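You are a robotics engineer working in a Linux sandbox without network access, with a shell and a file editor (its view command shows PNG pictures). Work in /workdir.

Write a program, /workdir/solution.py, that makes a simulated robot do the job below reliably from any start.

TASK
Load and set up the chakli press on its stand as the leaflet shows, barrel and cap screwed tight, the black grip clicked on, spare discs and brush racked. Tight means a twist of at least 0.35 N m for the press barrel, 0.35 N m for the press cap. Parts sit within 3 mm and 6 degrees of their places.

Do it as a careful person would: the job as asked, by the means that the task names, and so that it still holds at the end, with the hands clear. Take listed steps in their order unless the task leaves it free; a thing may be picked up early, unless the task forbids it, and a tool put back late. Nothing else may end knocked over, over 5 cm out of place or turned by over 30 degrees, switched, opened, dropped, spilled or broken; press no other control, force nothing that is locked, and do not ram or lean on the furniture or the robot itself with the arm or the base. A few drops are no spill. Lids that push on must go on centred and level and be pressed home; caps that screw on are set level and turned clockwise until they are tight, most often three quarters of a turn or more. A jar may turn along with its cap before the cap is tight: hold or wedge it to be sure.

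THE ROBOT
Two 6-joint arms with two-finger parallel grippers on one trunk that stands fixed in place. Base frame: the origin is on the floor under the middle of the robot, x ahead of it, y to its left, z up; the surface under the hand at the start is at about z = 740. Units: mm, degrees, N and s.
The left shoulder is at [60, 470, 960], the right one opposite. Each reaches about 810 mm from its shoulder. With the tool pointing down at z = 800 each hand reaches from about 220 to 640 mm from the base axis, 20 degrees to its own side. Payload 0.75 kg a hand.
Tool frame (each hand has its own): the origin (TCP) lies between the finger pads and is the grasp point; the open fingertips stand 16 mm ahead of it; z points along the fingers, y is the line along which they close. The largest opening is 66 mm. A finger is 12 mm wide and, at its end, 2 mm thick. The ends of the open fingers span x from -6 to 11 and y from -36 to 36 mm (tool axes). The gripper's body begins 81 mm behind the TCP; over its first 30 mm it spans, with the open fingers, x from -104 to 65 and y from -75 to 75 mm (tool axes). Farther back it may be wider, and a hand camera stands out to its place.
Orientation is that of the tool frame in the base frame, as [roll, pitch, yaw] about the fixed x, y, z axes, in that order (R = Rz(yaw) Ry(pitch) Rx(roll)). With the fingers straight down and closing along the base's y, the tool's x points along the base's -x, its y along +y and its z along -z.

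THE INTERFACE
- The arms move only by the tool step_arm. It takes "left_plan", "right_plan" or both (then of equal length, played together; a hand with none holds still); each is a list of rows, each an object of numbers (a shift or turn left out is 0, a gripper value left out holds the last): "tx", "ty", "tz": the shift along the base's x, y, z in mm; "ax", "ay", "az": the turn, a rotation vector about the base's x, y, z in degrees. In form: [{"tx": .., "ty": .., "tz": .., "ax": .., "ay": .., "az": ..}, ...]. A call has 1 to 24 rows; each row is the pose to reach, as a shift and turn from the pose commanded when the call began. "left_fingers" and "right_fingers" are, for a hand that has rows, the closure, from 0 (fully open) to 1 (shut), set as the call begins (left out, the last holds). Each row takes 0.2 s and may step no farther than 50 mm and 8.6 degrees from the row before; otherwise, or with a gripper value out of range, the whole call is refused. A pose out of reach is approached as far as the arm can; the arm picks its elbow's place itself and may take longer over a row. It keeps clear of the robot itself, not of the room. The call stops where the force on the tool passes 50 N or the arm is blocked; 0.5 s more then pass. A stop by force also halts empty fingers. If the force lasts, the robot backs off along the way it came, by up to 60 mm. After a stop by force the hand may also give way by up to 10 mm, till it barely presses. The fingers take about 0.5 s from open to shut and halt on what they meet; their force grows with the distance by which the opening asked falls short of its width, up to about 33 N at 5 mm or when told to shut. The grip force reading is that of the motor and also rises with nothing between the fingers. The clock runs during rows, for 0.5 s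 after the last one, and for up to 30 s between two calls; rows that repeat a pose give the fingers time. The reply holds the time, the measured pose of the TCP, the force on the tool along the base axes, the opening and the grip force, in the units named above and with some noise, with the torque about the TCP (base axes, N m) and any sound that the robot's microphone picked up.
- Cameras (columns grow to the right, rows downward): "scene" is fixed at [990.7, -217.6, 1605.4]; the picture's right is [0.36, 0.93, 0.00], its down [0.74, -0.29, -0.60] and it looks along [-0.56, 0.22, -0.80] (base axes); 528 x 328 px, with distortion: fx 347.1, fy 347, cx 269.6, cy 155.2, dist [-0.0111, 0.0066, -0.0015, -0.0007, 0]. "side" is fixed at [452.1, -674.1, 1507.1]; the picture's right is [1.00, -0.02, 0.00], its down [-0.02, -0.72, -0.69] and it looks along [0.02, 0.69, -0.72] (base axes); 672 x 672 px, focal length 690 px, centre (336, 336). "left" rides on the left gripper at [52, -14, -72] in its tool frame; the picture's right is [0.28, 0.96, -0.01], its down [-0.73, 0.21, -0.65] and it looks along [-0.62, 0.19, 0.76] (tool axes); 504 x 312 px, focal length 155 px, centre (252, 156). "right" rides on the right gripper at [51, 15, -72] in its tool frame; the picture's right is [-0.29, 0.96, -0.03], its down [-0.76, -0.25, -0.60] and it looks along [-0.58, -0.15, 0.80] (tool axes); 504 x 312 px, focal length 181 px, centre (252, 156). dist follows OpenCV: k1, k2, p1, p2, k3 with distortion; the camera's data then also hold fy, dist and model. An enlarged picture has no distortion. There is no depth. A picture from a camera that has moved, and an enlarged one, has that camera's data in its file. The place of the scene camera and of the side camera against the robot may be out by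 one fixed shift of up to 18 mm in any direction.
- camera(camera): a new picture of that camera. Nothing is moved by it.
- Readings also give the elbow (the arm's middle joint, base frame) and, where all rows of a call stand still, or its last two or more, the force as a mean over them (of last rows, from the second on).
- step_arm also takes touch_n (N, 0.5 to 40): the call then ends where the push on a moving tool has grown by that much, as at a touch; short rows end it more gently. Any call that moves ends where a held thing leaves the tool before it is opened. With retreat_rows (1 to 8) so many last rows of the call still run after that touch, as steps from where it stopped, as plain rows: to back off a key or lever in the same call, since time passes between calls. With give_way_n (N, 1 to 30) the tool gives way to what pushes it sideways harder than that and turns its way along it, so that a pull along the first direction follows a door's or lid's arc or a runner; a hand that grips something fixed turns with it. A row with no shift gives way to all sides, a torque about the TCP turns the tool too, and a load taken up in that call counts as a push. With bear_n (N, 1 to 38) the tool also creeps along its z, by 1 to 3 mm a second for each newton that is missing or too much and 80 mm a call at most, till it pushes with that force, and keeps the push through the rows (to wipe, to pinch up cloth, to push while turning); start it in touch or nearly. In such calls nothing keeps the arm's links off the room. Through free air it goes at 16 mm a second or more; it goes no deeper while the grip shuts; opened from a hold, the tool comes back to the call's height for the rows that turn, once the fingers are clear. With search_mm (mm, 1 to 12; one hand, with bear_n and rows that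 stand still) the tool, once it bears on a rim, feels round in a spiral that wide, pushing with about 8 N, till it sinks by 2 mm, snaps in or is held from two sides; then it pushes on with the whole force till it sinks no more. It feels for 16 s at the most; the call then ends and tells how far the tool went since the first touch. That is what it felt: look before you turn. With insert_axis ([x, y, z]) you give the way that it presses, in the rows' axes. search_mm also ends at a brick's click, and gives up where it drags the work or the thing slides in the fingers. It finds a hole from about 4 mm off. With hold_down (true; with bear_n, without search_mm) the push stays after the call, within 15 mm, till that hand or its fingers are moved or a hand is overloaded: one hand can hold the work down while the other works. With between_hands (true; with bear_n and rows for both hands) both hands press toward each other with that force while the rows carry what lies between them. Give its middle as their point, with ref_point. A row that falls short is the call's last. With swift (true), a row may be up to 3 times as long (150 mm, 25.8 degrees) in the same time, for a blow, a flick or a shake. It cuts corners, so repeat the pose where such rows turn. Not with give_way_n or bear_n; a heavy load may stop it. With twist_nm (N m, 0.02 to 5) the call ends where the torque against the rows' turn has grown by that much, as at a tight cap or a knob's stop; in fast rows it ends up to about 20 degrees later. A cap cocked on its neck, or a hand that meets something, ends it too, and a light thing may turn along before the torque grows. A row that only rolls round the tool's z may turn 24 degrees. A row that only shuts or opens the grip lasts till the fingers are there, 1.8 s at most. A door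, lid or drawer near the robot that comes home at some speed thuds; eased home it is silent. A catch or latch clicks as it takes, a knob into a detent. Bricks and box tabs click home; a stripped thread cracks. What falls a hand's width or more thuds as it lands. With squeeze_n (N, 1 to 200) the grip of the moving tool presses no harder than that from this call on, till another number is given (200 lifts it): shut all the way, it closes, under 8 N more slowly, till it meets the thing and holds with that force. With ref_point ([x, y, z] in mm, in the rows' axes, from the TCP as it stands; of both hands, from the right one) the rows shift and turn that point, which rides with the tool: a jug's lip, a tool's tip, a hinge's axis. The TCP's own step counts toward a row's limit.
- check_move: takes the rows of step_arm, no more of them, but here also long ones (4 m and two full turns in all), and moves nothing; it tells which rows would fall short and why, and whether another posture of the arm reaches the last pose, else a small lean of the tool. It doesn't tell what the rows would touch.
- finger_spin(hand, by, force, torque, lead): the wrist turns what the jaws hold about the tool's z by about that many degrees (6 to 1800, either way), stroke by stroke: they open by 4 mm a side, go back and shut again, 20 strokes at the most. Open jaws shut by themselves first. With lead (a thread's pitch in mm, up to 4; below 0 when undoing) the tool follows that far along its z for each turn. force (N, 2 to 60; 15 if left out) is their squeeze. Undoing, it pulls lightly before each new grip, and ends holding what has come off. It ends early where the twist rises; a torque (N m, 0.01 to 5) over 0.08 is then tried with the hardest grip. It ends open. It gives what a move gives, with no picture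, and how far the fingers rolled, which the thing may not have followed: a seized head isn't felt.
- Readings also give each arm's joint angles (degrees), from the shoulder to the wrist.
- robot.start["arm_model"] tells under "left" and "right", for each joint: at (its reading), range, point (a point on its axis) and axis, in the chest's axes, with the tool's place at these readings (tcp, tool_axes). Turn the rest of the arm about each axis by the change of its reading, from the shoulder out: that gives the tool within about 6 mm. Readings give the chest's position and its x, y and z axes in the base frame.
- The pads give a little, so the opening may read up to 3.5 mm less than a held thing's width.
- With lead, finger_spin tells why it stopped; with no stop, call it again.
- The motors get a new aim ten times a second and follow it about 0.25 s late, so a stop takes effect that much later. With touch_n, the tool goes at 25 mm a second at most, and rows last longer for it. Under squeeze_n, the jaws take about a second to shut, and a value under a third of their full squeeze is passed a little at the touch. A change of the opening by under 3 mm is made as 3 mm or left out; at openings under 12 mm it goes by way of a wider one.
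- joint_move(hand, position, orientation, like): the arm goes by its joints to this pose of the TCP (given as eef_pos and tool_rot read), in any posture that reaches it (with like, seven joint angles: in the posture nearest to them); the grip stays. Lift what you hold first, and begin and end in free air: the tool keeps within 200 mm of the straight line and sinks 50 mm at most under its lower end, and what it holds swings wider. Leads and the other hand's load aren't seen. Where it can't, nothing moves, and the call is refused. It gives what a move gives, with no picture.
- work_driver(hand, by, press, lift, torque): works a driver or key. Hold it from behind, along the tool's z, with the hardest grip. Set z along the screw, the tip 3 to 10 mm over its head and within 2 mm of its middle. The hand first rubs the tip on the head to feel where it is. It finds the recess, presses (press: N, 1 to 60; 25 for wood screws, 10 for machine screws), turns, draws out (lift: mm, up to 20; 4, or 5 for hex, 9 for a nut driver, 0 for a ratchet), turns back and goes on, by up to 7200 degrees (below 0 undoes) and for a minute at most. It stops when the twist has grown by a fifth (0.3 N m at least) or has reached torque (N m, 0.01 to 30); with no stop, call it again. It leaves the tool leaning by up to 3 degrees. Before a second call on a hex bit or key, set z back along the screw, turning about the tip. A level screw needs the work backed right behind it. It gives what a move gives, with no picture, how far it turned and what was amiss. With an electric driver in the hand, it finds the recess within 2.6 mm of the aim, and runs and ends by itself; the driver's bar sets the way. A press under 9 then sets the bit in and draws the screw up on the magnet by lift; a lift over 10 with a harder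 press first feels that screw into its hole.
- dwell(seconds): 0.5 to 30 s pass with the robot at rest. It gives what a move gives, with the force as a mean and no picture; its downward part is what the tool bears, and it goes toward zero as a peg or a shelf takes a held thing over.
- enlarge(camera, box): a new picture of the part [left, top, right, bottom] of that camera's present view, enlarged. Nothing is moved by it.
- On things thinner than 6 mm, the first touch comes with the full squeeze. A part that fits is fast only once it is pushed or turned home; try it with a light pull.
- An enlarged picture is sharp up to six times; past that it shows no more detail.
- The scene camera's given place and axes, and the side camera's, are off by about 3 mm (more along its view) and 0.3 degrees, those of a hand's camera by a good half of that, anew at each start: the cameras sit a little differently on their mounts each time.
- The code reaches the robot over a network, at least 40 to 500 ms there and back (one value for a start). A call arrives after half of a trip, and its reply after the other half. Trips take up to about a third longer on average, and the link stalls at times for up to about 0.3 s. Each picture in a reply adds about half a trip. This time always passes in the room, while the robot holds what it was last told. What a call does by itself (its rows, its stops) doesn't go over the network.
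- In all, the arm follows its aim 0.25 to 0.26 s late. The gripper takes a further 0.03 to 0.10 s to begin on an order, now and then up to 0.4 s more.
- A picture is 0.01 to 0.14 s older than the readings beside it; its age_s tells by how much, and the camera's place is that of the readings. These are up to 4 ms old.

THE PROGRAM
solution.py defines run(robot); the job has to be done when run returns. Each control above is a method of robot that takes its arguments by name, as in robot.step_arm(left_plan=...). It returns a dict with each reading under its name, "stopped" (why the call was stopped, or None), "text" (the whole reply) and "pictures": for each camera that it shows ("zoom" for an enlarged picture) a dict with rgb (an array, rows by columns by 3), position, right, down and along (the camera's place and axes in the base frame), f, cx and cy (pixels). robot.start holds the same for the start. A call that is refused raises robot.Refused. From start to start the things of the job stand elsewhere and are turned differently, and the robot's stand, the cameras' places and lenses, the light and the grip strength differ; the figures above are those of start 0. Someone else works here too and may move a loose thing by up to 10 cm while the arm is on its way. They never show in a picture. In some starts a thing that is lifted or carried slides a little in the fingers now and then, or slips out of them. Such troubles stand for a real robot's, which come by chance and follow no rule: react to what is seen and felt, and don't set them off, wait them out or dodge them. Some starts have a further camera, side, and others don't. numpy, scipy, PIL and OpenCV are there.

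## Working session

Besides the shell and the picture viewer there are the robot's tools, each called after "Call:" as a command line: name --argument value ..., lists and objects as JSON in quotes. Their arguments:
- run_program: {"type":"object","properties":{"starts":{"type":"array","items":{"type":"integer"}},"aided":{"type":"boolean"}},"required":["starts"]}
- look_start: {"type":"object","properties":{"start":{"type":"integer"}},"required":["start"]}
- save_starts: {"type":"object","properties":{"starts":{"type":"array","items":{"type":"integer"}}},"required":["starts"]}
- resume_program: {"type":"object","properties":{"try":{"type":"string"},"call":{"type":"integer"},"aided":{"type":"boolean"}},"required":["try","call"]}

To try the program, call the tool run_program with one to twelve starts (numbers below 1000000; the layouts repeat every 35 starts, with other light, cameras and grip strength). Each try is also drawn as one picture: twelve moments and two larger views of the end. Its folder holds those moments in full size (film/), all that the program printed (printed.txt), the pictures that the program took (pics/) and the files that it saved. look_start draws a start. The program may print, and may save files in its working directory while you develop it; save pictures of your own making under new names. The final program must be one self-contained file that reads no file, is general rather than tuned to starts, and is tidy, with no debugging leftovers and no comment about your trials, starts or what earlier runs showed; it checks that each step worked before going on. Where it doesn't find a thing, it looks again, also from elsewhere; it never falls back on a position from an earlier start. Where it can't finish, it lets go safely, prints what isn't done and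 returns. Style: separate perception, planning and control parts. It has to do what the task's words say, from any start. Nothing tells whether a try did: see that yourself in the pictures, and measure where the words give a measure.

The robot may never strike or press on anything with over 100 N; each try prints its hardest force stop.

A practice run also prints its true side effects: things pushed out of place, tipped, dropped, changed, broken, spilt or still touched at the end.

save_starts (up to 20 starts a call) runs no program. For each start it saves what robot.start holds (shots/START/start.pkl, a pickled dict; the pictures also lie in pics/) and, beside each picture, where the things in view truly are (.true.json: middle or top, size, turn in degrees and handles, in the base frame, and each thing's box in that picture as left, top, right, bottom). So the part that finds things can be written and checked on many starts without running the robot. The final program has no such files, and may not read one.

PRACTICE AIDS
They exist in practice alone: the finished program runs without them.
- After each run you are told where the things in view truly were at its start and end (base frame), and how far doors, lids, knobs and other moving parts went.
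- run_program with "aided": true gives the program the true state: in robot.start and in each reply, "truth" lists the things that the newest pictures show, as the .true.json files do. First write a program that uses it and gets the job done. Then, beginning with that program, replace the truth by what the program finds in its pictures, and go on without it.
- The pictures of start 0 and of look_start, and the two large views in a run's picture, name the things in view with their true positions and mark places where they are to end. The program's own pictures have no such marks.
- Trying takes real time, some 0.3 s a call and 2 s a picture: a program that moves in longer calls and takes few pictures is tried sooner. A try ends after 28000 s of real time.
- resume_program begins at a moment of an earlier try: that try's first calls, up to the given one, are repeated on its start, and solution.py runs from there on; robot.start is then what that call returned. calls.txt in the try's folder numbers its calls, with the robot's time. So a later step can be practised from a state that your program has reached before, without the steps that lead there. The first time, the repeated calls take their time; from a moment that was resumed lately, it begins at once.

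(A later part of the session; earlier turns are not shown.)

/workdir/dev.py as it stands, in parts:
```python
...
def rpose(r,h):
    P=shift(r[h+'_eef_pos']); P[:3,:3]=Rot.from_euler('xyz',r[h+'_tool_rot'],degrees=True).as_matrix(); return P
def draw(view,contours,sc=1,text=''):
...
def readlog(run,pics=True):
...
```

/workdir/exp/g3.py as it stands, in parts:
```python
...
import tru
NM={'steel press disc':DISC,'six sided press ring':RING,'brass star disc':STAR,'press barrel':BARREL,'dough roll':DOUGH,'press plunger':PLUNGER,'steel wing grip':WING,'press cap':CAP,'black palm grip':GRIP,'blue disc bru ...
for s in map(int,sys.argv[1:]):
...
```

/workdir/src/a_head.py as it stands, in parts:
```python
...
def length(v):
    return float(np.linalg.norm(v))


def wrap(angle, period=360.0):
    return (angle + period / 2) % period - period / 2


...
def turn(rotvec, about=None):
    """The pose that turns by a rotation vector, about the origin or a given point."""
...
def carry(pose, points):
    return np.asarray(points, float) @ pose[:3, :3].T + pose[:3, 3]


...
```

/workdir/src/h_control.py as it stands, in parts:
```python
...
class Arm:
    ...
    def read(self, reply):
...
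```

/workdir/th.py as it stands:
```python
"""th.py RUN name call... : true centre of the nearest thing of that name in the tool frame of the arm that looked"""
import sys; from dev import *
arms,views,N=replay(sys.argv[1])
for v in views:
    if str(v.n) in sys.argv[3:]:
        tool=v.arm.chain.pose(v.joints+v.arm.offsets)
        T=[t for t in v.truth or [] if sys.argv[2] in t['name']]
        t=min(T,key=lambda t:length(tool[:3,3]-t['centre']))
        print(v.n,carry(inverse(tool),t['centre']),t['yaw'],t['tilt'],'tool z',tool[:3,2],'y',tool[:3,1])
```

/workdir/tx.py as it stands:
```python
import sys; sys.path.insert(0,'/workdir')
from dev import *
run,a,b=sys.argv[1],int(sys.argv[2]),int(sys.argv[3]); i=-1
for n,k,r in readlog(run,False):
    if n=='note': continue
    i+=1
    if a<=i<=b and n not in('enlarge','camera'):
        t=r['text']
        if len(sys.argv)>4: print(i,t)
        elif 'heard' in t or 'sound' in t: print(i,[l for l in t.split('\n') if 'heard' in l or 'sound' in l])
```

```bash
cd /workdir && ./lg 028_start4 | grep -A46 -m1 "STEP spare" | grep -v "see spare" | cut -c1-130; ./lg 028_start0 | grep -B14 -m1 "MISHAP" | cut -c1-130
```

```text
171 STEP spare disc 0.88 right [13. 0. 1.2] [-1. 0. 0.] False [-19. 22. 113. -14. 42. 78.]
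177 settle [0.85 -0.0 1.0 -0.2 -0.3 -0.1]
179 closed spare disc gap 1.0 of 2.3 [0.96 0.4 0.2 -0.0 -0.1 -0.1]
181 held spare disc 0.74 90 1.0 [0.7 0.1 -0.2] [-0.3 -0. 0.0]
181 lookout [0. 0. 0.]
182 see stand 0.8 [254] [1.02 -0.4 -1.0 -0.0]
183 settle [0.78 -0. 0.4 0.0 0.0 -0.1]
184 rim 0 [-0.43 0.7 -2.7] [-0.0 0.0 -0.1]
185 rim 0 [-0.6 0.84 -6.1] [-0.2 0.1 -0.1]
186 down 2 [-0.33 -0.4 2.2 0.1 -0.1 -0.1]
187 down 5 [0.08 -0.0 2.2 0.0 -0.1 -0.1]
188 down 8 [0.32 0.4 2.1 0.1 -0.1 -0.1]
190 held spare disc 0.76 90 1.0 [-0.1 0.0 -0.7] [0.0 0. -0.0]
190 lookout [0. 0. 0.]
191 see stand 0.8 [243] [-0.09 0.0 -0.1 0.1]
192 settle [-0.38 -0.6 -0.2 -0.0 -0.0 -0.2]
193 rim 0 [-0.67 0.2 -3.1] [-0.1 0.0 -0.2]
194 down 2 [-0.5 -0.72 3.0 -0.0 -0.0 -0.2]
195 down 5 [-0.3 0.08 3.0 0.1 -0.2 -0.1]
196 down 8 [-0.1 0.29 2.9 0.1 -0.2 -0.1]
198 held spare disc 0.73 92 1.0 [0.3 0.1 -0.2] [-0.1 -0. -0.0]
198 lookout [0. 0. 0.]
199 see stand 0.8 [249] [-0.03 -0.2 0.0 -0.0]
200 settle [-0.24 -0.1 -0.1 -0. 0.1 0.0]
201 rim 0 [-0.47 0.2 -2.8] [0.0 0.1 -0.0]
202 rim 0 [-0.94 0.5 -6.5] [-0.0 0.1 -0.0]
203 down 2 [0.3 0.17 3.1 0.2 -0.1 -0.2]
204 down 5 [0.41 0.1 3.1 0.2 -0.1 -0.1]
205 down 8 [0.48 0.1 3.1 0.2 -0.0 -0.1]
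207 held spare disc 0.75 90 1.0 [-0.2 0.1 -0.3] [-0.2 -0.0 -0.4]
207 lookout [0. 0. 0.]
208 see stand 0.81 [247] [0. -0.0 -0.0 0.0]
209 settle [-1.07 0.3 0.7 -0.2 0.1 -0.0]
210 rim 0 [-0.26 0.6 -2.6] [-0.3 0.1 -0.1]
211 rim 0 [-0.49 0.7 -6.1] [-0.2 0.1 -0.1]
212 down 2 [-0.38 -0.0 3.5 0.0 -0.1 -0.1]
213 down 5 [-0.24 -0.0 3.5 0.0 -0.1 -0.0]
214 down 8 [-0.02 0.0 3.5 0.0 -0.1 0.0]
214 MISHAP the spare disc did not go in
216 down 2 [0.35 -0.8 3.0 -0.0 -0.1 -0.5]
220 STEP spare disc 0.06 right [13. 0. 1.2] [-1. 0. 0.] False [-35. 19. 118. 0. 43. 55.]
185 settle [-0.32 0.5 0.5 0.0 -0.2 -0.0]
186 rim 0 [-0.66 -0.7 -3.8] [-0.1 -0.1 0.2]
187 down 2 [0.29 -0.6 4.0 0.1 -0.2 0.0]
188 down 5 [0.66 -0.5 4.0 0.0 -0.1 -0.0]
189 down 8 [0.61 -0.5 3.9 -0.0 -0.0 -0.0]
191 held spare disc 0.8 96 1.0 [-0.01 -0.0 0.0] [0.0 -0. 0.0]
191 lookout [0. 0. 0.]
192 see stand 0.89 [238] [0.1 -0.0 -0.2 -0.0]
193 settle [0.69 0.0 1.5 -0.0 0.0 0.0]
194 rim 0 [-0.56 0.3 -2.7] [-0.0 0.1 0.1]
195 rim 0 [-0.2 0.06 -6.3] [0.0 0.0 -0.0]
196 down 2 [0.3 -0.58 4.2 0.0 0.0 -0.0]
197 down 5 [0.48 -0.4 4.2 0.1 0.0 -0.0]
198 down 8 [0.45 -0.5 4.2 0.1 0.1 -0.2]
198 MISHAP the spare disc did not go in
```

```bash
cd /workdir && cat > exp/d1.py <<'E'
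"""discs: at 'down', true disc centre in stand frame, and true in-hand position vs believed"""
import sys,re; sys.path.insert(0,'/workdir')
from dev import *
for rn in sys.argv[1:]:
    rn=os.path.basename(rn)
    L=open(f'runs/{rn}/log.txt').read().split('STEP ring')[0]
    L=L[L.index('STEP spare'):]
    D={int(m[1]):float(m[2].split()[2]) for m in re.finditer(r'\[(\d+) [^\]]*\] +down 2 \[([^\]]*)\]',L)}
    i=-1; out=[]
    for n,k,r in readlog(rn,False):
        if n=='note':
            if k=='cal': sc=r[1]
            continue
        i+=1
        if i in D and r.get('truth'):
            T=r['truth']; st=[t for t in T if 'stand' in t['name']]
            if not st: continue
            st=st[0]; h=[x for x in('left','right') if x+'_plan' in k][0]
            t=min([t for t in T if 'steel press' in t['name']],key=lambda t:length(np.array(t['centre'])-r[h+'_eef_pos']))
            p=carry(turn(-Z*st['yaw']),np.array(t['centre'])-st['centre'])/sc
            if abs(p[1]-46)<10: out.append(f'{D[i]:.1f}:({p[1]-46:.0f},{p[2]-11.5:.0f})')
        if i>max(D): break
    print(rn[9:],*out[:12])
E
python exp/d1.py runs/028*
```

```text
0 0.5:(-0,0) 4.3:(1,0) 4.4:(1,0) 4.0:(1,0) 4.3:(1,0) 0.8:(1,0) 0.4:(2,0) -1.1:(1,0) 0.9:(1,0) -0.9:(-1,0)
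11 0.7:(-0,-0) 0.3:(-1,-0) 0.9:(-1,-0) 0.6:(-1,-0) 1.1:(-1,-0) 0.8:(-2,-0)
14 -0.1:(2,-0) -0.2:(0,-0) -0.1:(-1,-0) 0.7:(-2,-0) 0.5:(-2,-0) 0.3:(-0,-0)
18 0.5:(-2,-1) 0.8:(-1,-1) 0.5:(1,0) 0.6:(-1,0) -0.4:(0,-1) 1.3:(-1,0)
19 0.7:(-0,0) 0.5:(-1,0) 0.4:(-0,0) 0.6:(-1,0) 0.5:(-0,0) 0.7:(1,0)
20 1.8:(-2,0) 2.4:(-0,0) 2.5:(-1,0) 2.7:(-1,0) 2.9:(-1,0) 0.8:(-1,-1) 1.8:(-1,0) 2.5:(-0,0) 2.9:(-1,0) 2.9:(0,0) 3.1:(0,0) 3.4:(-1,0)
21 1.3:(-2,-0) -1.1:(-0,-0) 1.0:(-1,-0) -0.2:(-1,-0) 0.6:(-2,-0) 2.2:(-1,-0) 2.3:(1,-0) 2.3:(-1,-0) 2.2:(0,-0) 0.7:(-1,-0) 1.4:(-0,-0) 1.6:(-0,-0)
3 0.9:(-2,-1) 1.0:(-1,-1) 1.3:(-0,-1) 1.2:(1,-1) 3.4:(1,-1) 3.7:(1,-1) 4.0:(1,-1) 4.2:(0,-1) 2.5:(-1,-1) 2.9:(0,-1) 3.2:(1,-1) 3.6:(-1,-1)
4 2.3:(1,-0) 3.0:(1,-0) 3.2:(1,-0) 3.5:(1,-0) 5.7:(1,-0) 5.6:(1,-0) 5.8:(0,-0) 4.6:(0,-0) 4.7:(0,-0) 8.4:(0,-0) 8.6:(0,-0) 9.5:(0,-0)
5 0.4:(2,0) 0.2:(1,0)
6 0.6:(1,-1) 0.8:(-1,-1) 0.7:(-0,-1) 1.0:(2,-1) 0.5:(1,-1) 0.2:(1,-1)
7 1.9:(1,-0) -0.1:(-2,-1) 3.3:(0,-0) 3.4:(1,-0) 3.1:(1,-0) 3.3:(0,-0) -1.2:(1,-1) 0.4:(0,-0) 0.9:(-0,-0) -0.1:(0,-1)
```

```bash
cd /workdir && ./lg 028_start4 171 400 | grep  "see spare\|closed\|held\|down 2\|MISH" | cut -c1-100 | head -50; python th.py 028_start4 "steel press" 174 176 181 190 230 231 232; python tx.py 028_start4 180 180 all | tail -4 | cut -c1-200
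```

```text
174 see spare disc 0.8 186 [-0.03 -0.1 0.6] [-0.0 -0.1 0.1]
176 see spare disc 0.78 186 [0.3 -0.2 -0.3] [-0.0 -0.3 -0.0]
176 see spare disc 0.81 372 [0.1 -0.1 -0.1] [-0.0 -0.2 -0.0]
179 closed spare disc gap 1.0 of 2.3 [0.96 0.4 0.2 -0.0 -0.1 -0.1]
181 held spare disc 0.74 90 1.0 [0.7 0.1 -0.2] [-0.3 -0. 0.0]
186 down 2 [-0.33 -0.4 2.2 0.1 -0.1 -0.1]
190 held spare disc 0.76 90 1.0 [-0.1 0.0 -0.7] [0.0 0. -0.0]
194 down 2 [-0.5 -0.72 3.0 -0.0 -0.0 -0.2]
198 held spare disc 0.73 92 1.0 [0.3 0.1 -0.2] [-0.1 -0. -0.0]
203 down 2 [0.3 0.17 3.1 0.2 -0.1 -0.2]
207 held spare disc 0.75 90 1.0 [-0.2 0.1 -0.3] [-0.2 -0.0 -0.4]
212 down 2 [-0.38 -0.0 3.5 0.0 -0.1 -0.1]
214 MISHAP the spare disc did not go in
216 down 2 [0.35 -0.8 3.0 -0.0 -0.1 -0.5]
222 see spare disc 0.69 184 [-0.0 2.1 1.6] [0. 0.0 -0.4]
224 see spare disc 0.71 182 [-0.0 0.7 -2.7] [0. -0.0 -0.0]
224 see spare disc 0.72 366 [0.0 0.8 -2.3] [0. -0.0 0.]
227 closed spare disc gap 1.0 of 2.3 [1.14 0.4 -0.1 0.0 -0.0 0.0]
229 held spare disc 0.71 88 1.0 [1.2 0.4 0.5] [0.0 -0. -0.0]
235 down 2 [0.55 -0.3 5.7 0.2 -0.2 0.]
239 held spare disc 0.74 88 1.0 [0.1 0.2 0.0] [-0.5 0. -0.2]
245 down 2 [0.73 -0.8 5.5 0.1 -0.2 -0.1]
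249 held spare disc 0.75 90 1.0 [0.0 0.0 -0.2] [0.1 -0.0 -0.2]
253 down 2 [0.64 -0.0 5.8 0.0 -0.2 -0.0]
257 held spare disc 0.69 94 1.0 [1.1 0.3 0.4] [-1.0 0.0 -0.1]
265 held spare disc 0.66 96 1.0 [-0.0 0.2 -0.1] [-0.7 0. -0.3]
276 held spare disc 0.64 102 1.0 [2.0 0.2 0.3] [-0.7 0.1 0.3]
276 MISHAP the spare disc did not go in
278 down 2 [0.47 -0.8 4.3 0.1 -0.2 -0.3]
286 see spare disc 0.7 186 [1.55 1.8 1.0] [0. 0.2 -0.5]
288 see spare disc 0.72 182 [0.0 0.0 -1.3] [0. -0.1 -0.0]
288 see spare disc 0.72 368 [0.0 0.3 -0.4] [0. -0.2 0.0]
291 closed spare disc gap 1.0 of 2.3 [0.62 -0.1 0.4 0.1 -0.0 -0.1]
293 held spare disc 0.72 88 1.0 [-0.1 0.2 -0.2] [0.1 -0. 0.1]
297 down 2 [-0.26 -0.1 4.5 0.2 -0.2 -0.1]
301 held spare disc 0.73 90 1.0 [0.2 0.1 -0.1] [-0.3 -0.0 -0.1]
306 down 2 [0.16 -0.3 4.7 0.2 -0.1 0.0]
310 held spare disc 0.79 96 1.0 [0.9 0.1 0.8] [1. -0.0 -0.6]
316 down 2 [1.19 0.3 8.4 0.4 -0.5 -0.1]
320 held spare disc 0.79 96 1.0 [0.0 -0.0 0.1] [0.1 -0. -0.0]
325 down 2 [0.99 0.1 8.5 0.4 -0.3 0.0]
327 MISHAP the spare disc did not go in
329 down 2 [1.76 -0.0 7.7 0.4 -0.5 -0.2]
337 see spare disc 0.63 184 [-0.3 5.9 4.9] [-0.0 -2.3 -1.6]
339 see spare disc 0.71 178 [-1.1 0.2 -2.1] [0.0 2.4 1.3]
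339 see spare disc 0.55 364 [-0.1 0.0 -0.4] [-0. 0. 0.2]
342 closed spare disc gap 1.0 of 2.3 [0.45 0.7 0.5 -0.3 0.1 0.0]
344 held spare disc 0.81 94 1.0 [0.6 0.5 1.5] [1.5 0. -0.3]
352 held spare disc 0.83 94 1.0 [-0.1 0.1 0.4] [-0.4 0.0 -0.1]
359 held spare disc 0.84 94 1.0 [-0.0 -0.0 0.2] [0.1 -0. -0.0]
174 [  7.48  -1.15 102.66] 87.0 90 tool z [ 0.01  0.17 -0.99] y [-1.    0.06 -0.  ]
176 [ 4.86 -1.16 58.35] 87.0 90 tool z [ 0.02  0.17 -0.99] y [-1.    0.05 -0.01]
181 [ 3.66 -0.37 20.19] 175.0 90 tool z [-0.  0. -1.] y [-0.1 -1.  -0. ]
190 [ 3.65 -0.13 19.97] 175.0 90 tool z [-0.  0. -1.] y [-0.1 -1.  -0. ]
230 [ 2.14 -0.65 25.14] 175.0 90 tool z [-0.01 -0.01 -1.  ] y [-0.1  -1.    0.01]
right_elbow: [168.1, -314.0, 1199.8]
right joints allow a turn about the tool's z of: [290.0, -50.0]
chest position: [-0.0, 0.0, 960.1]
chest axes: [[1.0, 0.0, 0.0], [0.0, 1.0, 0.0], [0.0, 0.0, 1.0]]
```

```bash
cd /workdir && for s in 3 7; do echo == $s; ./lg 028_start$s | grep -A26 -m1 "STEP barrel" | grep -v "twist" | cut -c1-170; done; for s in 7 19 20 11 0; do echo == $s; ./lg 028_start$s | grep -B3 "MISHAP" | grep -v "STOPPED\|down\|did not go\|^--"| cut -c1-140; done
```

```text
== 3
433 STEP barrel 3.45 left [0. 0. 81.] [-0.4 0. -0.9] False [-12. 45. 108. 95. 61. -151.]
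437 see barrel 0.11 670 [-3.8 -5.2 1.2] [0.1 0.0 0.2]
513 found barrel [686.05 -118.4 753.3] [0.1 0.9 0.0] 0.5 4.42
519 see barrel 0.16 1620 [5.7 1.9 11.9] [-2.0 0.3 -0.5]
519 found barrel [470.07 -339.0 780.2] [0.9 -0.2 0.1] 0.4 3.25
523 see barrel 0.28 1387 [2.8 -3.1 -3.7] [0.7 2.8 -1.4]
524 END mem 231
== 7
444 STEP barrel inf left [0. 0. 81.] [0.41 0. -0.9] False [47. 36. 130. -133. 52. -12.]
446 END mem 205
== 7
125 see stand 0.79 [365] [0.1 0.0 0.1 -0.0]
126 settle [-0.4 0.28 0.5 0. 0.2 0.3]
130 MISHAP the right arm was stopped: stopped in row 1 (right hand): the force on the tool passed its limit at 50 N (the readings are from a
136 see stand 0.79 [365] [0.2 -0.2 0.1 -0.0]
137 settle [0.84 0.1 1.1 -0.1 0.0 0.0]
140 MISHAP the right arm was stopped: stopped in row 1 (right hand): the force on the tool passed its limit at 50 N (the readings are from a
277 settle [0. 0.24 -0.0 0.4 -0.3 -0.2]
281 closed spare disc gap 41.8 of 43.13 [1.1 1. -0.6 -0.0 0.2 0.5]
282 MISHAP the right arm was stopped: stopped in row 13 (right hand): the held thing left the tool; the commanded pose is now the measured o
== 19
162 see stand 0.87 [272] [-0.2 -0.3 -0.1 -0.0]
163 settle [-0.86 -0.4 -1.4 -0.2 0.3 -0.0]
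166 MISHAP the right arm was stopped: stopped in row 1 (right hand): the force on the tool passed its limit at 50 N (the readings are from a
== 20
163 see stand 0.82 [328] [0.0 -0.0 -0.0 -0.0]
164 settle [0.29 -0.3 0.2 -0. -0.0 0.0]
167 MISHAP the left arm was stopped: stopped in row 1 (left hand): the force on the tool passed its limit at 50 N (the readings are from aft
613 see barrel 0.69 1257 [-0.1 0.1 -0.1] [-0.5 -0.1 -0.1]
614 settle [0.65 -0.4 0.5 -0.1 0.0 -0.0]
616 closed barrel gap 56.9 of 48.95 [-0.4 -0.7 0.1 0.0 -0.0 0.1]
616 MISHAP the fingers did not close on the barrel
642 see barrel 0.67 1247 [-0.0 0.0 0.0] [-0.5 -0.1 -0.0]
643 settle [-0.3 0.09 0.3 0.0 0.0 -0.1]
645 closed barrel gap 56.9 of 48.95 [-0.0 0.7 -0.1 -0.0 0.0 0.1]
645 MISHAP the fingers did not close on the barrel
654 see barrel 0.69 1255 [0.2 -0.0 0.2] [-0.5 -0.1 -0.0]
655 settle [-0.29 0.0 0.0 0.2 0.0 -0.0]
657 closed barrel gap 56.9 of 48.95 [0.1 -0.2 -0.0 -0.0 -0.1 -0.0]
657 MISHAP the fingers did not close on the barrel
666 see barrel 0.68 1255 [0.0 0.1 0.] [-0.5 -0.0 -0.1]
667 settle [0.1 0.01 1.1 -0.0 -0.1 0.2]
669 closed barrel gap 57.0 of 48.95 [-0.3 -0.0 0.0 0. -0.1 -0.2]
669 MISHAP the fingers did not close on the barrel
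755 rim 0 [-0.49 -0.3 -4.7] [0.3 0.2 -0.1]
756 settle [0.31 -0.1 -0.5 -0.0 -0.0 -0.0]
761 MISHAP the left arm was stopped: stopped in row 2 (left hand): the force on the tool passed its limit at 50 N (the readings are from aft
== 11
563 see wing grip 0.61 1280 [-0.0 -0.1 0.2] [-0.5 0.5 -0.1]
564 settle [-1.05 -0.1 -0.1 0.1 -0.0 0.0]
566 closed wing grip gap 27.4 of 16.17 [0.5 0.3 -0.3 0.1 -0.0 -0.0]
566 MISHAP the fingers did not close on the wing grip
== 0
433 see barrel 0.68 1282 [0.9 0.1 -0.1] [-0.3 -1.8 0.0]
434 settle [-1.11 0.6 0.5 0.0 0.0 -0.1]
436 closed barrel gap 55.6 of 47.92 [-0.3 0.6 1.2 -0.0 -0.0 -0.0]
436 MISHAP the fingers did not close on the barrel
547 settle [-1.43 1.2 -3.7 0.6 0.3 -0.0]
549 settle [-0.05 0.3 -0. -0.0 0.1 0.0]
554 MISHAP the left arm was stopped: stopped in row 6 (left hand): the force on the tool passed its limit at 50 N (the readings are from aft
```

```bash
cd /workdir && cat > tm.py <<'E'
"""tm.py RUN name : calls at which the thing truly moved"""
import sys; from dev import *
i=-1;last=None;c=0
for n,k,r in readlog(sys.argv[1],False):
    if n=='note': continue
    i+=1
    for t in r.get('truth') or []:
        if sys.argv[2] in t['name']:
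            v=np.r_[t['centre'],t['yaw'],t['tilt']]
            if last is None or np.abs(wrap(v-last)).max()>float(sys.argv[3]): 
                print(i,n,round(r.get('clock',0)),v.astype(int),np.round(r.get('left_eef_pos',[0])).astype(int),np.round(r.get('right_eef_pos',[0])).astype(int)); last=v; c+=1
    if c>14: break
E
python tm.py 028_start3 barrel 4; python tm.py 028_start7 barrel 4; python tx.py 028_start7 126 131 all | grep "right_ft_force\|right_eef\|right_finger\|right_grasp" | paste - - - - ; ./lg 028_start7 270 300 | cut -c1-150
```

```text
0 start 0 [548 356 773  30  90] [350  22 954] [ 353 -346 1021]
385 step_arm 638 [ 627  406  764 -157   87] [553 184 772] [ 341 -565 1002]
386 step_arm 641 [912 458 763  -8  86] [397  47 798] [ 341 -565 1002]
0 start 0 [476 232 784  -6  86] [351  27 964] [ 319 -323 1090]
405 step_arm 719 [476 229 784 -65  86] [538  96 782] [ 344 -565 1000]
right_eef_pos: [424.6, -92.9, 797.5]	right_ft_force: [0.3, 0.3, 2.3]	right_finger_gap: 36.0	right_grasp_force: 0.1
right_eef_pos: [425.2, -92.5, 783.0]	right_ft_force: [1.0, 1.8, 2.8]	right_finger_gap: 36.0	right_grasp_force: 0.0
right_eef_pos: [425.2, -92.6, 782.1]	right_ft_force: [1.7, 1.1, 2.5]	right_finger_gap: 36.0	right_grasp_force: 0.1
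right_eef_pos: [425.2, -92.7, 781.7]	right_ft_force: [-1.3, -1.7, 8.9]	right_finger_gap: 36.0	right_grasp_force: 0.1
right_eef_pos: [424.3, -92.2, 782.8]	right_ft_force: [-1.9, -1.8, 4.6]	right_finger_gap: 49.3	right_grasp_force: 0.1
right_eef_pos: [424.1, -92.0, 782.8]	right_ft_force: [-0.7, 0.0, 0.5]	right_finger_gap: 35.6	right_grasp_force: 0.1
271 found spare disc [342.96 -242.0 748.4] [-0. -0. 1.] 0.7 10.0
271 STEP spare disc 8.92 right [-3.5 0. 3.4] [-0.6 0. -0.7] False [-59. 40. 105. 40. 65. 34.]
274 see spare disc 0.76 220 [0.5 -0.7 -0.3] [0.2 -0.2 0.]
276 see spare disc 0.82 206 [-0.1 0.1 0.1] [0.4 -0.0 -0.]
276 see spare disc 0.81 426 [-0.0 0.0 0.1] [0.3 -0.1 0.]
277 settle [0. 0.24 -0.0 0.4 -0.3 -0.2]
281 closed spare disc gap 41.8 of 43.13 [1.1 1. -0.6 -0.0 0.2 0.5]
282 STOPPED step_arm stopped in row 13 (right hand): the held thing left the tool; the commanded pose is now the measured one
282 MISHAP the right arm was stopped: stopped in row 13 (right hand): the held thing left the tool; the commanded pose is now the measured one
286 resync False [-2.04 -0.5 -2.1 -0.1 0.1 0.0]
295 found spare disc [291.59 -82.2 748.1] [0. -0. 1.] 0.7 8.6
299 see spare disc 0.72 436 [-0.0 -0.8 -0.5] [-0.0 0.2 -0.0]
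299 STEP spare disc 10.28 right [3.2 0. 3.7] [0.7 0. -0.6] False [-45. 34. 124. -114. 35. 153.]
```

```bash
cd /workdir && ls && wc -l src/*.py
```

```text
build.py
dev.py
devhead.py
devtail.py
ed.py
exp
lg
lint.py
mont.py
mp.py
ovs
pics
rs
runs
shots
solution.py
src
start0
th.py
tl.py
tm.py
tr.py
tru.py
tw.py
tx.py
ty.py
tz.py
v
   241 src/a_head.py
   184 src/b_models.py
   268 src/c_edges.py
   101 src/d_kinematics.py
   126 src/e_calibration.py
   269 src/f_scene.py
   310 src/g_planning.py
   210 src/h_control.py
   185 src/i_looking.py
   310 src/j_skills.py
   230 src/z_job.py
  2434 total
```

```bash
cd /workdir && cat src/z_job.py
```

```text
# ============================================================================ the job

@dataclass
class Step:
    """One picture of the leaflet. A place is given as a part that is already there and a point in its frame."""
    part: Part
    rims: list          # the places where the part meets a rim on its way down
    seat: tuple
    drop: float = 0.0   # how far above its seat it is let go, where the fingers cannot follow it down
    slack: float = 2.0  # how far short of its seat it may rest before it is screwed or pressed home
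    attitude: np.ndarray = field(default_factory=lambda: np.eye(4))
    done: bool = False


def leaflet_steps(scene):
    stand, middle = scene.stand, POCKET * [1, 1, 0]
    ring, star, barrel, dough, plunger, wing, cap, grip, brush = scene.parts[len(SLOTS):]
    scene.parts[:len(SLOTS)] = sorted(scene.parts[:len(SLOTS)], key=lambda disc: disc.centre[0])
    on_edge = turn(Y * 90) @ shift(-scene.parts[0].middle)
    return [*(Step(disc, [(stand, slot + Z * 22.5)], (stand, slot + Z * 9), attitude=on_edge)
              for disc, slot in zip(scene.parts, SLOTS)),
            Step(ring, [(stand, middle)], (stand, POCKET)),
            Step(star, [], (ring, Z * 5.6), drop=14.5),
            Step(barrel, [(ring, Z * 17.8)], (ring, Z * 8), slack=6.5),
            Step(dough, [(barrel, Z * 85)], (barrel, Z * 0), drop=47, slack=5),
            Step(plunger, [(barrel, Z * 88)], (barrel, Z * 58.2), slack=3),
            Step(wing, [(barrel, Z * 87.3)], (barrel, Z * 70.2), attitude=turn(Z * 1.5)),
            Step(cap, [(plunger, Z * 71), (barrel, Z * 88)], (barrel, Z * 76.5), slack=7),
            Step(grip, [(plunger, Z * 88)], (plunger, Z * 74), slack=3.5),
            Step(brush, [(stand, SOCKET + Z * 18)], (stand, SOCKET), slack=4)]


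class Job(Hands):
    """Works through the leaflet, checks each step and tries it again after a mishap."""

    steps = ()

    def work(self):
        self.persist(self.get_bearings)
        self.steps = leaflet_steps(self.scene)
        self.persist(self.arrange_stand)
        fastenings = {BARREL: self.screw_barrel, DOUGH: self.retighten_barrel, CAP: self.screw_cap, GRIP: self.click_grip}
        for step in self.steps:
            if step.part.kind is DISC and SKIP_DISCS:  # DEV
                continue  # DEV
            for arm in self.arms:
                arm.snapped = False
            self.persist(self.mount, step)
            if step.part.kind in fastenings:
                self.persist(fastenings[step.part.kind], step)
            step.done = True

    def persist(self, action, *arguments):
        for _ in range(6):
            try:
                self.recover()
                return action(*arguments)
            except Mishap as mishap:
                say("MISHAP", mishap)  # DEV
                reason = str(mishap)
        raise Stuck(reason)

    def step_of(self, kind):
        return next(step for step in self.steps if step.part.kind is kind)

    def recover(self):
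        """If a hand had a part when something went wrong: put it down, or find out where it fell."""
        arm = self.active
        if arm is None or arm.load is None:
            return
        part = arm.load
        if part is self.scene.stand:
            self.release_stand(arm)
        elif part.mounted:
            self.end_stroke(arm)
        elif holding(arm):
            self.lay_down(arm)
        else:
            self.let_go(arm)
            self.find_fallen(part)

    def find_fallen(self, part):
        """Find a part that has left the fingers: in its seat, if it hung over that, or round about."""
        last_seen = part.centre
        step = next(step for step in self.steps if step.part is part)
        seat = self.place_of(step, step.seat)
        if length((carry(seat, part.middle) - last_seen)[:2]) < 15:
            part.pose = seat
            if self.inspect(part):
                part.mounted = self.sits(step, step.slack)
                return
        self.refind(part, last_seen)

    def place_of(self, step, place, above=0.0):
        base, point = place
        scene = self.scene
        spot = carry(base.pose, point * scene.scale) + Z * above * scene.scale
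        return shift(spot) @ turn(Z * heading(scene.stand.pose[:, 0])) @ step.attitude

    def sits(self, step, slack=0.0):
        """Whether a part was last seen at its place, or no more than `slack` above it."""
        part, seat = step.part, self.place_of(step, step.seat)
        off = carry(part.pose - seat, part.middle)
        say("SITS", part.name, carry(inverse(self.scene.stand.pose), part.pose[:3, 3]) / part.scale, off, part.offset(part.pose, seat)[1])  # DEV
        return (length(off[:2]) < (5 if part.kind.soft else 3) and -3 < off[2] < max(2.5, slack + 1)
                and part.offset(part.pose, seat)[1] < 6)

    def arrange_stand(self):
        """Slide the stand to where both hands reach it well, after clearing its way."""
        for _ in range(6):
            move, blockers = self.planner.stand_shift()
            say("stand shift", move, [b.name for b in blockers], self.planner.stand_cost(self.scene.stand.pose), self.planner.stand_cost(shift(move) @ self.scene.stand.pose))  # DEV
            if not move.any():
                return
            if not blockers:
                self.drag_stand(move)
                continue
            clearing = self.planner.clearing(blockers[0], move)
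            if not np.isfinite(clearing.cost):
                return
            if self.take(blockers[0], clearing):
                self.put_aside(clearing.arm, clearing.stopover)

    def fetch(self, step):
        part = step.part
        for _ in range(6):
            move = self.planner.move(part, self.place_of(step, step.seat, step.drop))
            say("STEP", part.name, move.cost, move.arm.name, move.hold.spot, move.hold.toward, move.stopover is not None and move.stopover[:3, 3], move.arm.chain.solve(part.pose @ move.grasp).round())  # DEV
            if not np.isfinite(move.cost):
                raise Stuck(f"the {part.name} cannot be reached")
            if self.take(part, move):
                if move.stopover is None:
                    return move.arm
                self.put_aside(move.arm, move.stopover)
        raise Mishap(f"the {part.name} could not be taken")

    def see_base(self, arm, step):
        """With the part in hand, see exactly where the things are that it has to meet. Tells whether they stayed."""
        scene, hover = self.scene, arm.pose
        bases = [base for base in dict([*step.rims, step.seat]) if base.kind in (RING, BARREL)]
        lookout = self.planner.lookout(arm, [scene.stand, *bases])
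        aside = length((lookout - hover)[:3, 3]) > 1
        say("  lookout", (lookout - hover)[:3, 3] @ hover[:3, :3])  # DEV
        if aside:
            self.travel(arm, lookout, 120)
        if not self.check_stand(arm):
            return False
        for base in bases:
            found = scene.refine(base, [arm.look(np.vstack(base.solids()), 6)], sigmas=(1.5, 1.5, 0, 0, 0, 2))
            if found.good and found.shown > 90:
                base.pose = found.pose
        if aside:
            self.travel(arm, hover, 120)
        return True

    def put_in(self, arm, step, spread):
        seat = self.place_of(step, step.seat, step.drop)
        top = self.place_of(step, step.rims[0]) if step.rims else seat
        alike = self.bring(arm, seat, (top - seat)[2, 3])
        if not (self.see_base(arm, step)
                and all(self.pass_rim(arm, self.place_of(step, rim) @ alike, spread) for rim in step.rims)):
            return False
        tool = self.place_of(step, step.seat, step.drop) @ alike @ arm.grasp
        return self.hang(arm, tool, step.slack) if step.drop else self.set_down(arm, tool, step.slack)

    def mount(self, step):
        part = step.part
        if not part.mounted:
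            arm = self.fetch(step)
            if not any(self.put_in(arm, step, spread) for spread in (0.8, 1.3, 0.8, 1.8)):
                raise Mishap(f"the {part.name} did not go in")
            self.let_go(arm, step.drop > 0)
            part.pose, part.mounted = shift(-Z * step.drop * part.scale) @ part.pose, True
        if not self.inspect(part):
            self.refind(part)
        if not self.sits(step, step.slack):
            part.mounted = False
            raise Mishap(f"the {part.name} does not sit in its place")
        if part.kind in (RING, BARREL):
            part.pose = part.settled(part.pose)
        if part.kind is WING:
            self.inspect(self.scene.part(PLUNGER))

    def screw_barrel(self, step):
        self.screw(step.part, BARREL_HOME)
        if not (self.inspect(step.part) and self.sits(step)):
            raise Mishap("the barrel is tight short of its seat")
        step.part.pose = step.part.settled(step.part.pose)

    def retighten_barrel(self, _):
        """The dough's weight settles the star disc, which eases the barrel on it."""
        self.screw(self.scene.part(BARREL), BARREL_AGAIN)

    def screw_cap(self, step):
        wing = self.scene.part(WING)
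        self.screw(step.part, CAP_HOME)
        if not (self.inspect(step.part, wing) and self.sits(step)):
            raise Mishap("the cap is tight short of its seat")
        wing.pose = wing.settled(wing.pose, 10)
        if not self.sits(self.step_of(WING)):
            raise Stuck("the wing grip has turned along with the cap")
        self.inspect(self.scene.part(PLUNGER))

    def click_grip(self, step):
        grip, cap = step.part, self.scene.part(CAP)
        if not any(arm.snapped for arm in self.arms):
            self.click_on(grip, carry(cap.pose, Z * CAP_HEIGHT * cap.scale) + Z * 3)
        if not (self.inspect(grip) and self.sits(step) and any(arm.snapped for arm in self.arms)):
            raise Mishap("the black grip did not click on")

    def finish(self):
        """Leave nothing in the fingers, and the hands clear of the work."""
        try:
            self.persist(self.park)
        except Stuck:
            self.active.load = None
            self.active.set_gap(WIDEST)
            self.persist(self.park)


def run(robot):
    job = Job(robot)
    for action in (job.work, job.finish):
        try:
            action()
        except Stuck as trouble:
            undone = [step.part.name for step in job.steps if not step.done] if job.steps else ["the whole job"]
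            print(f"Stopped, because {trouble}. Not done: {', '.join(undone or ['parking the hands'])}.")
```

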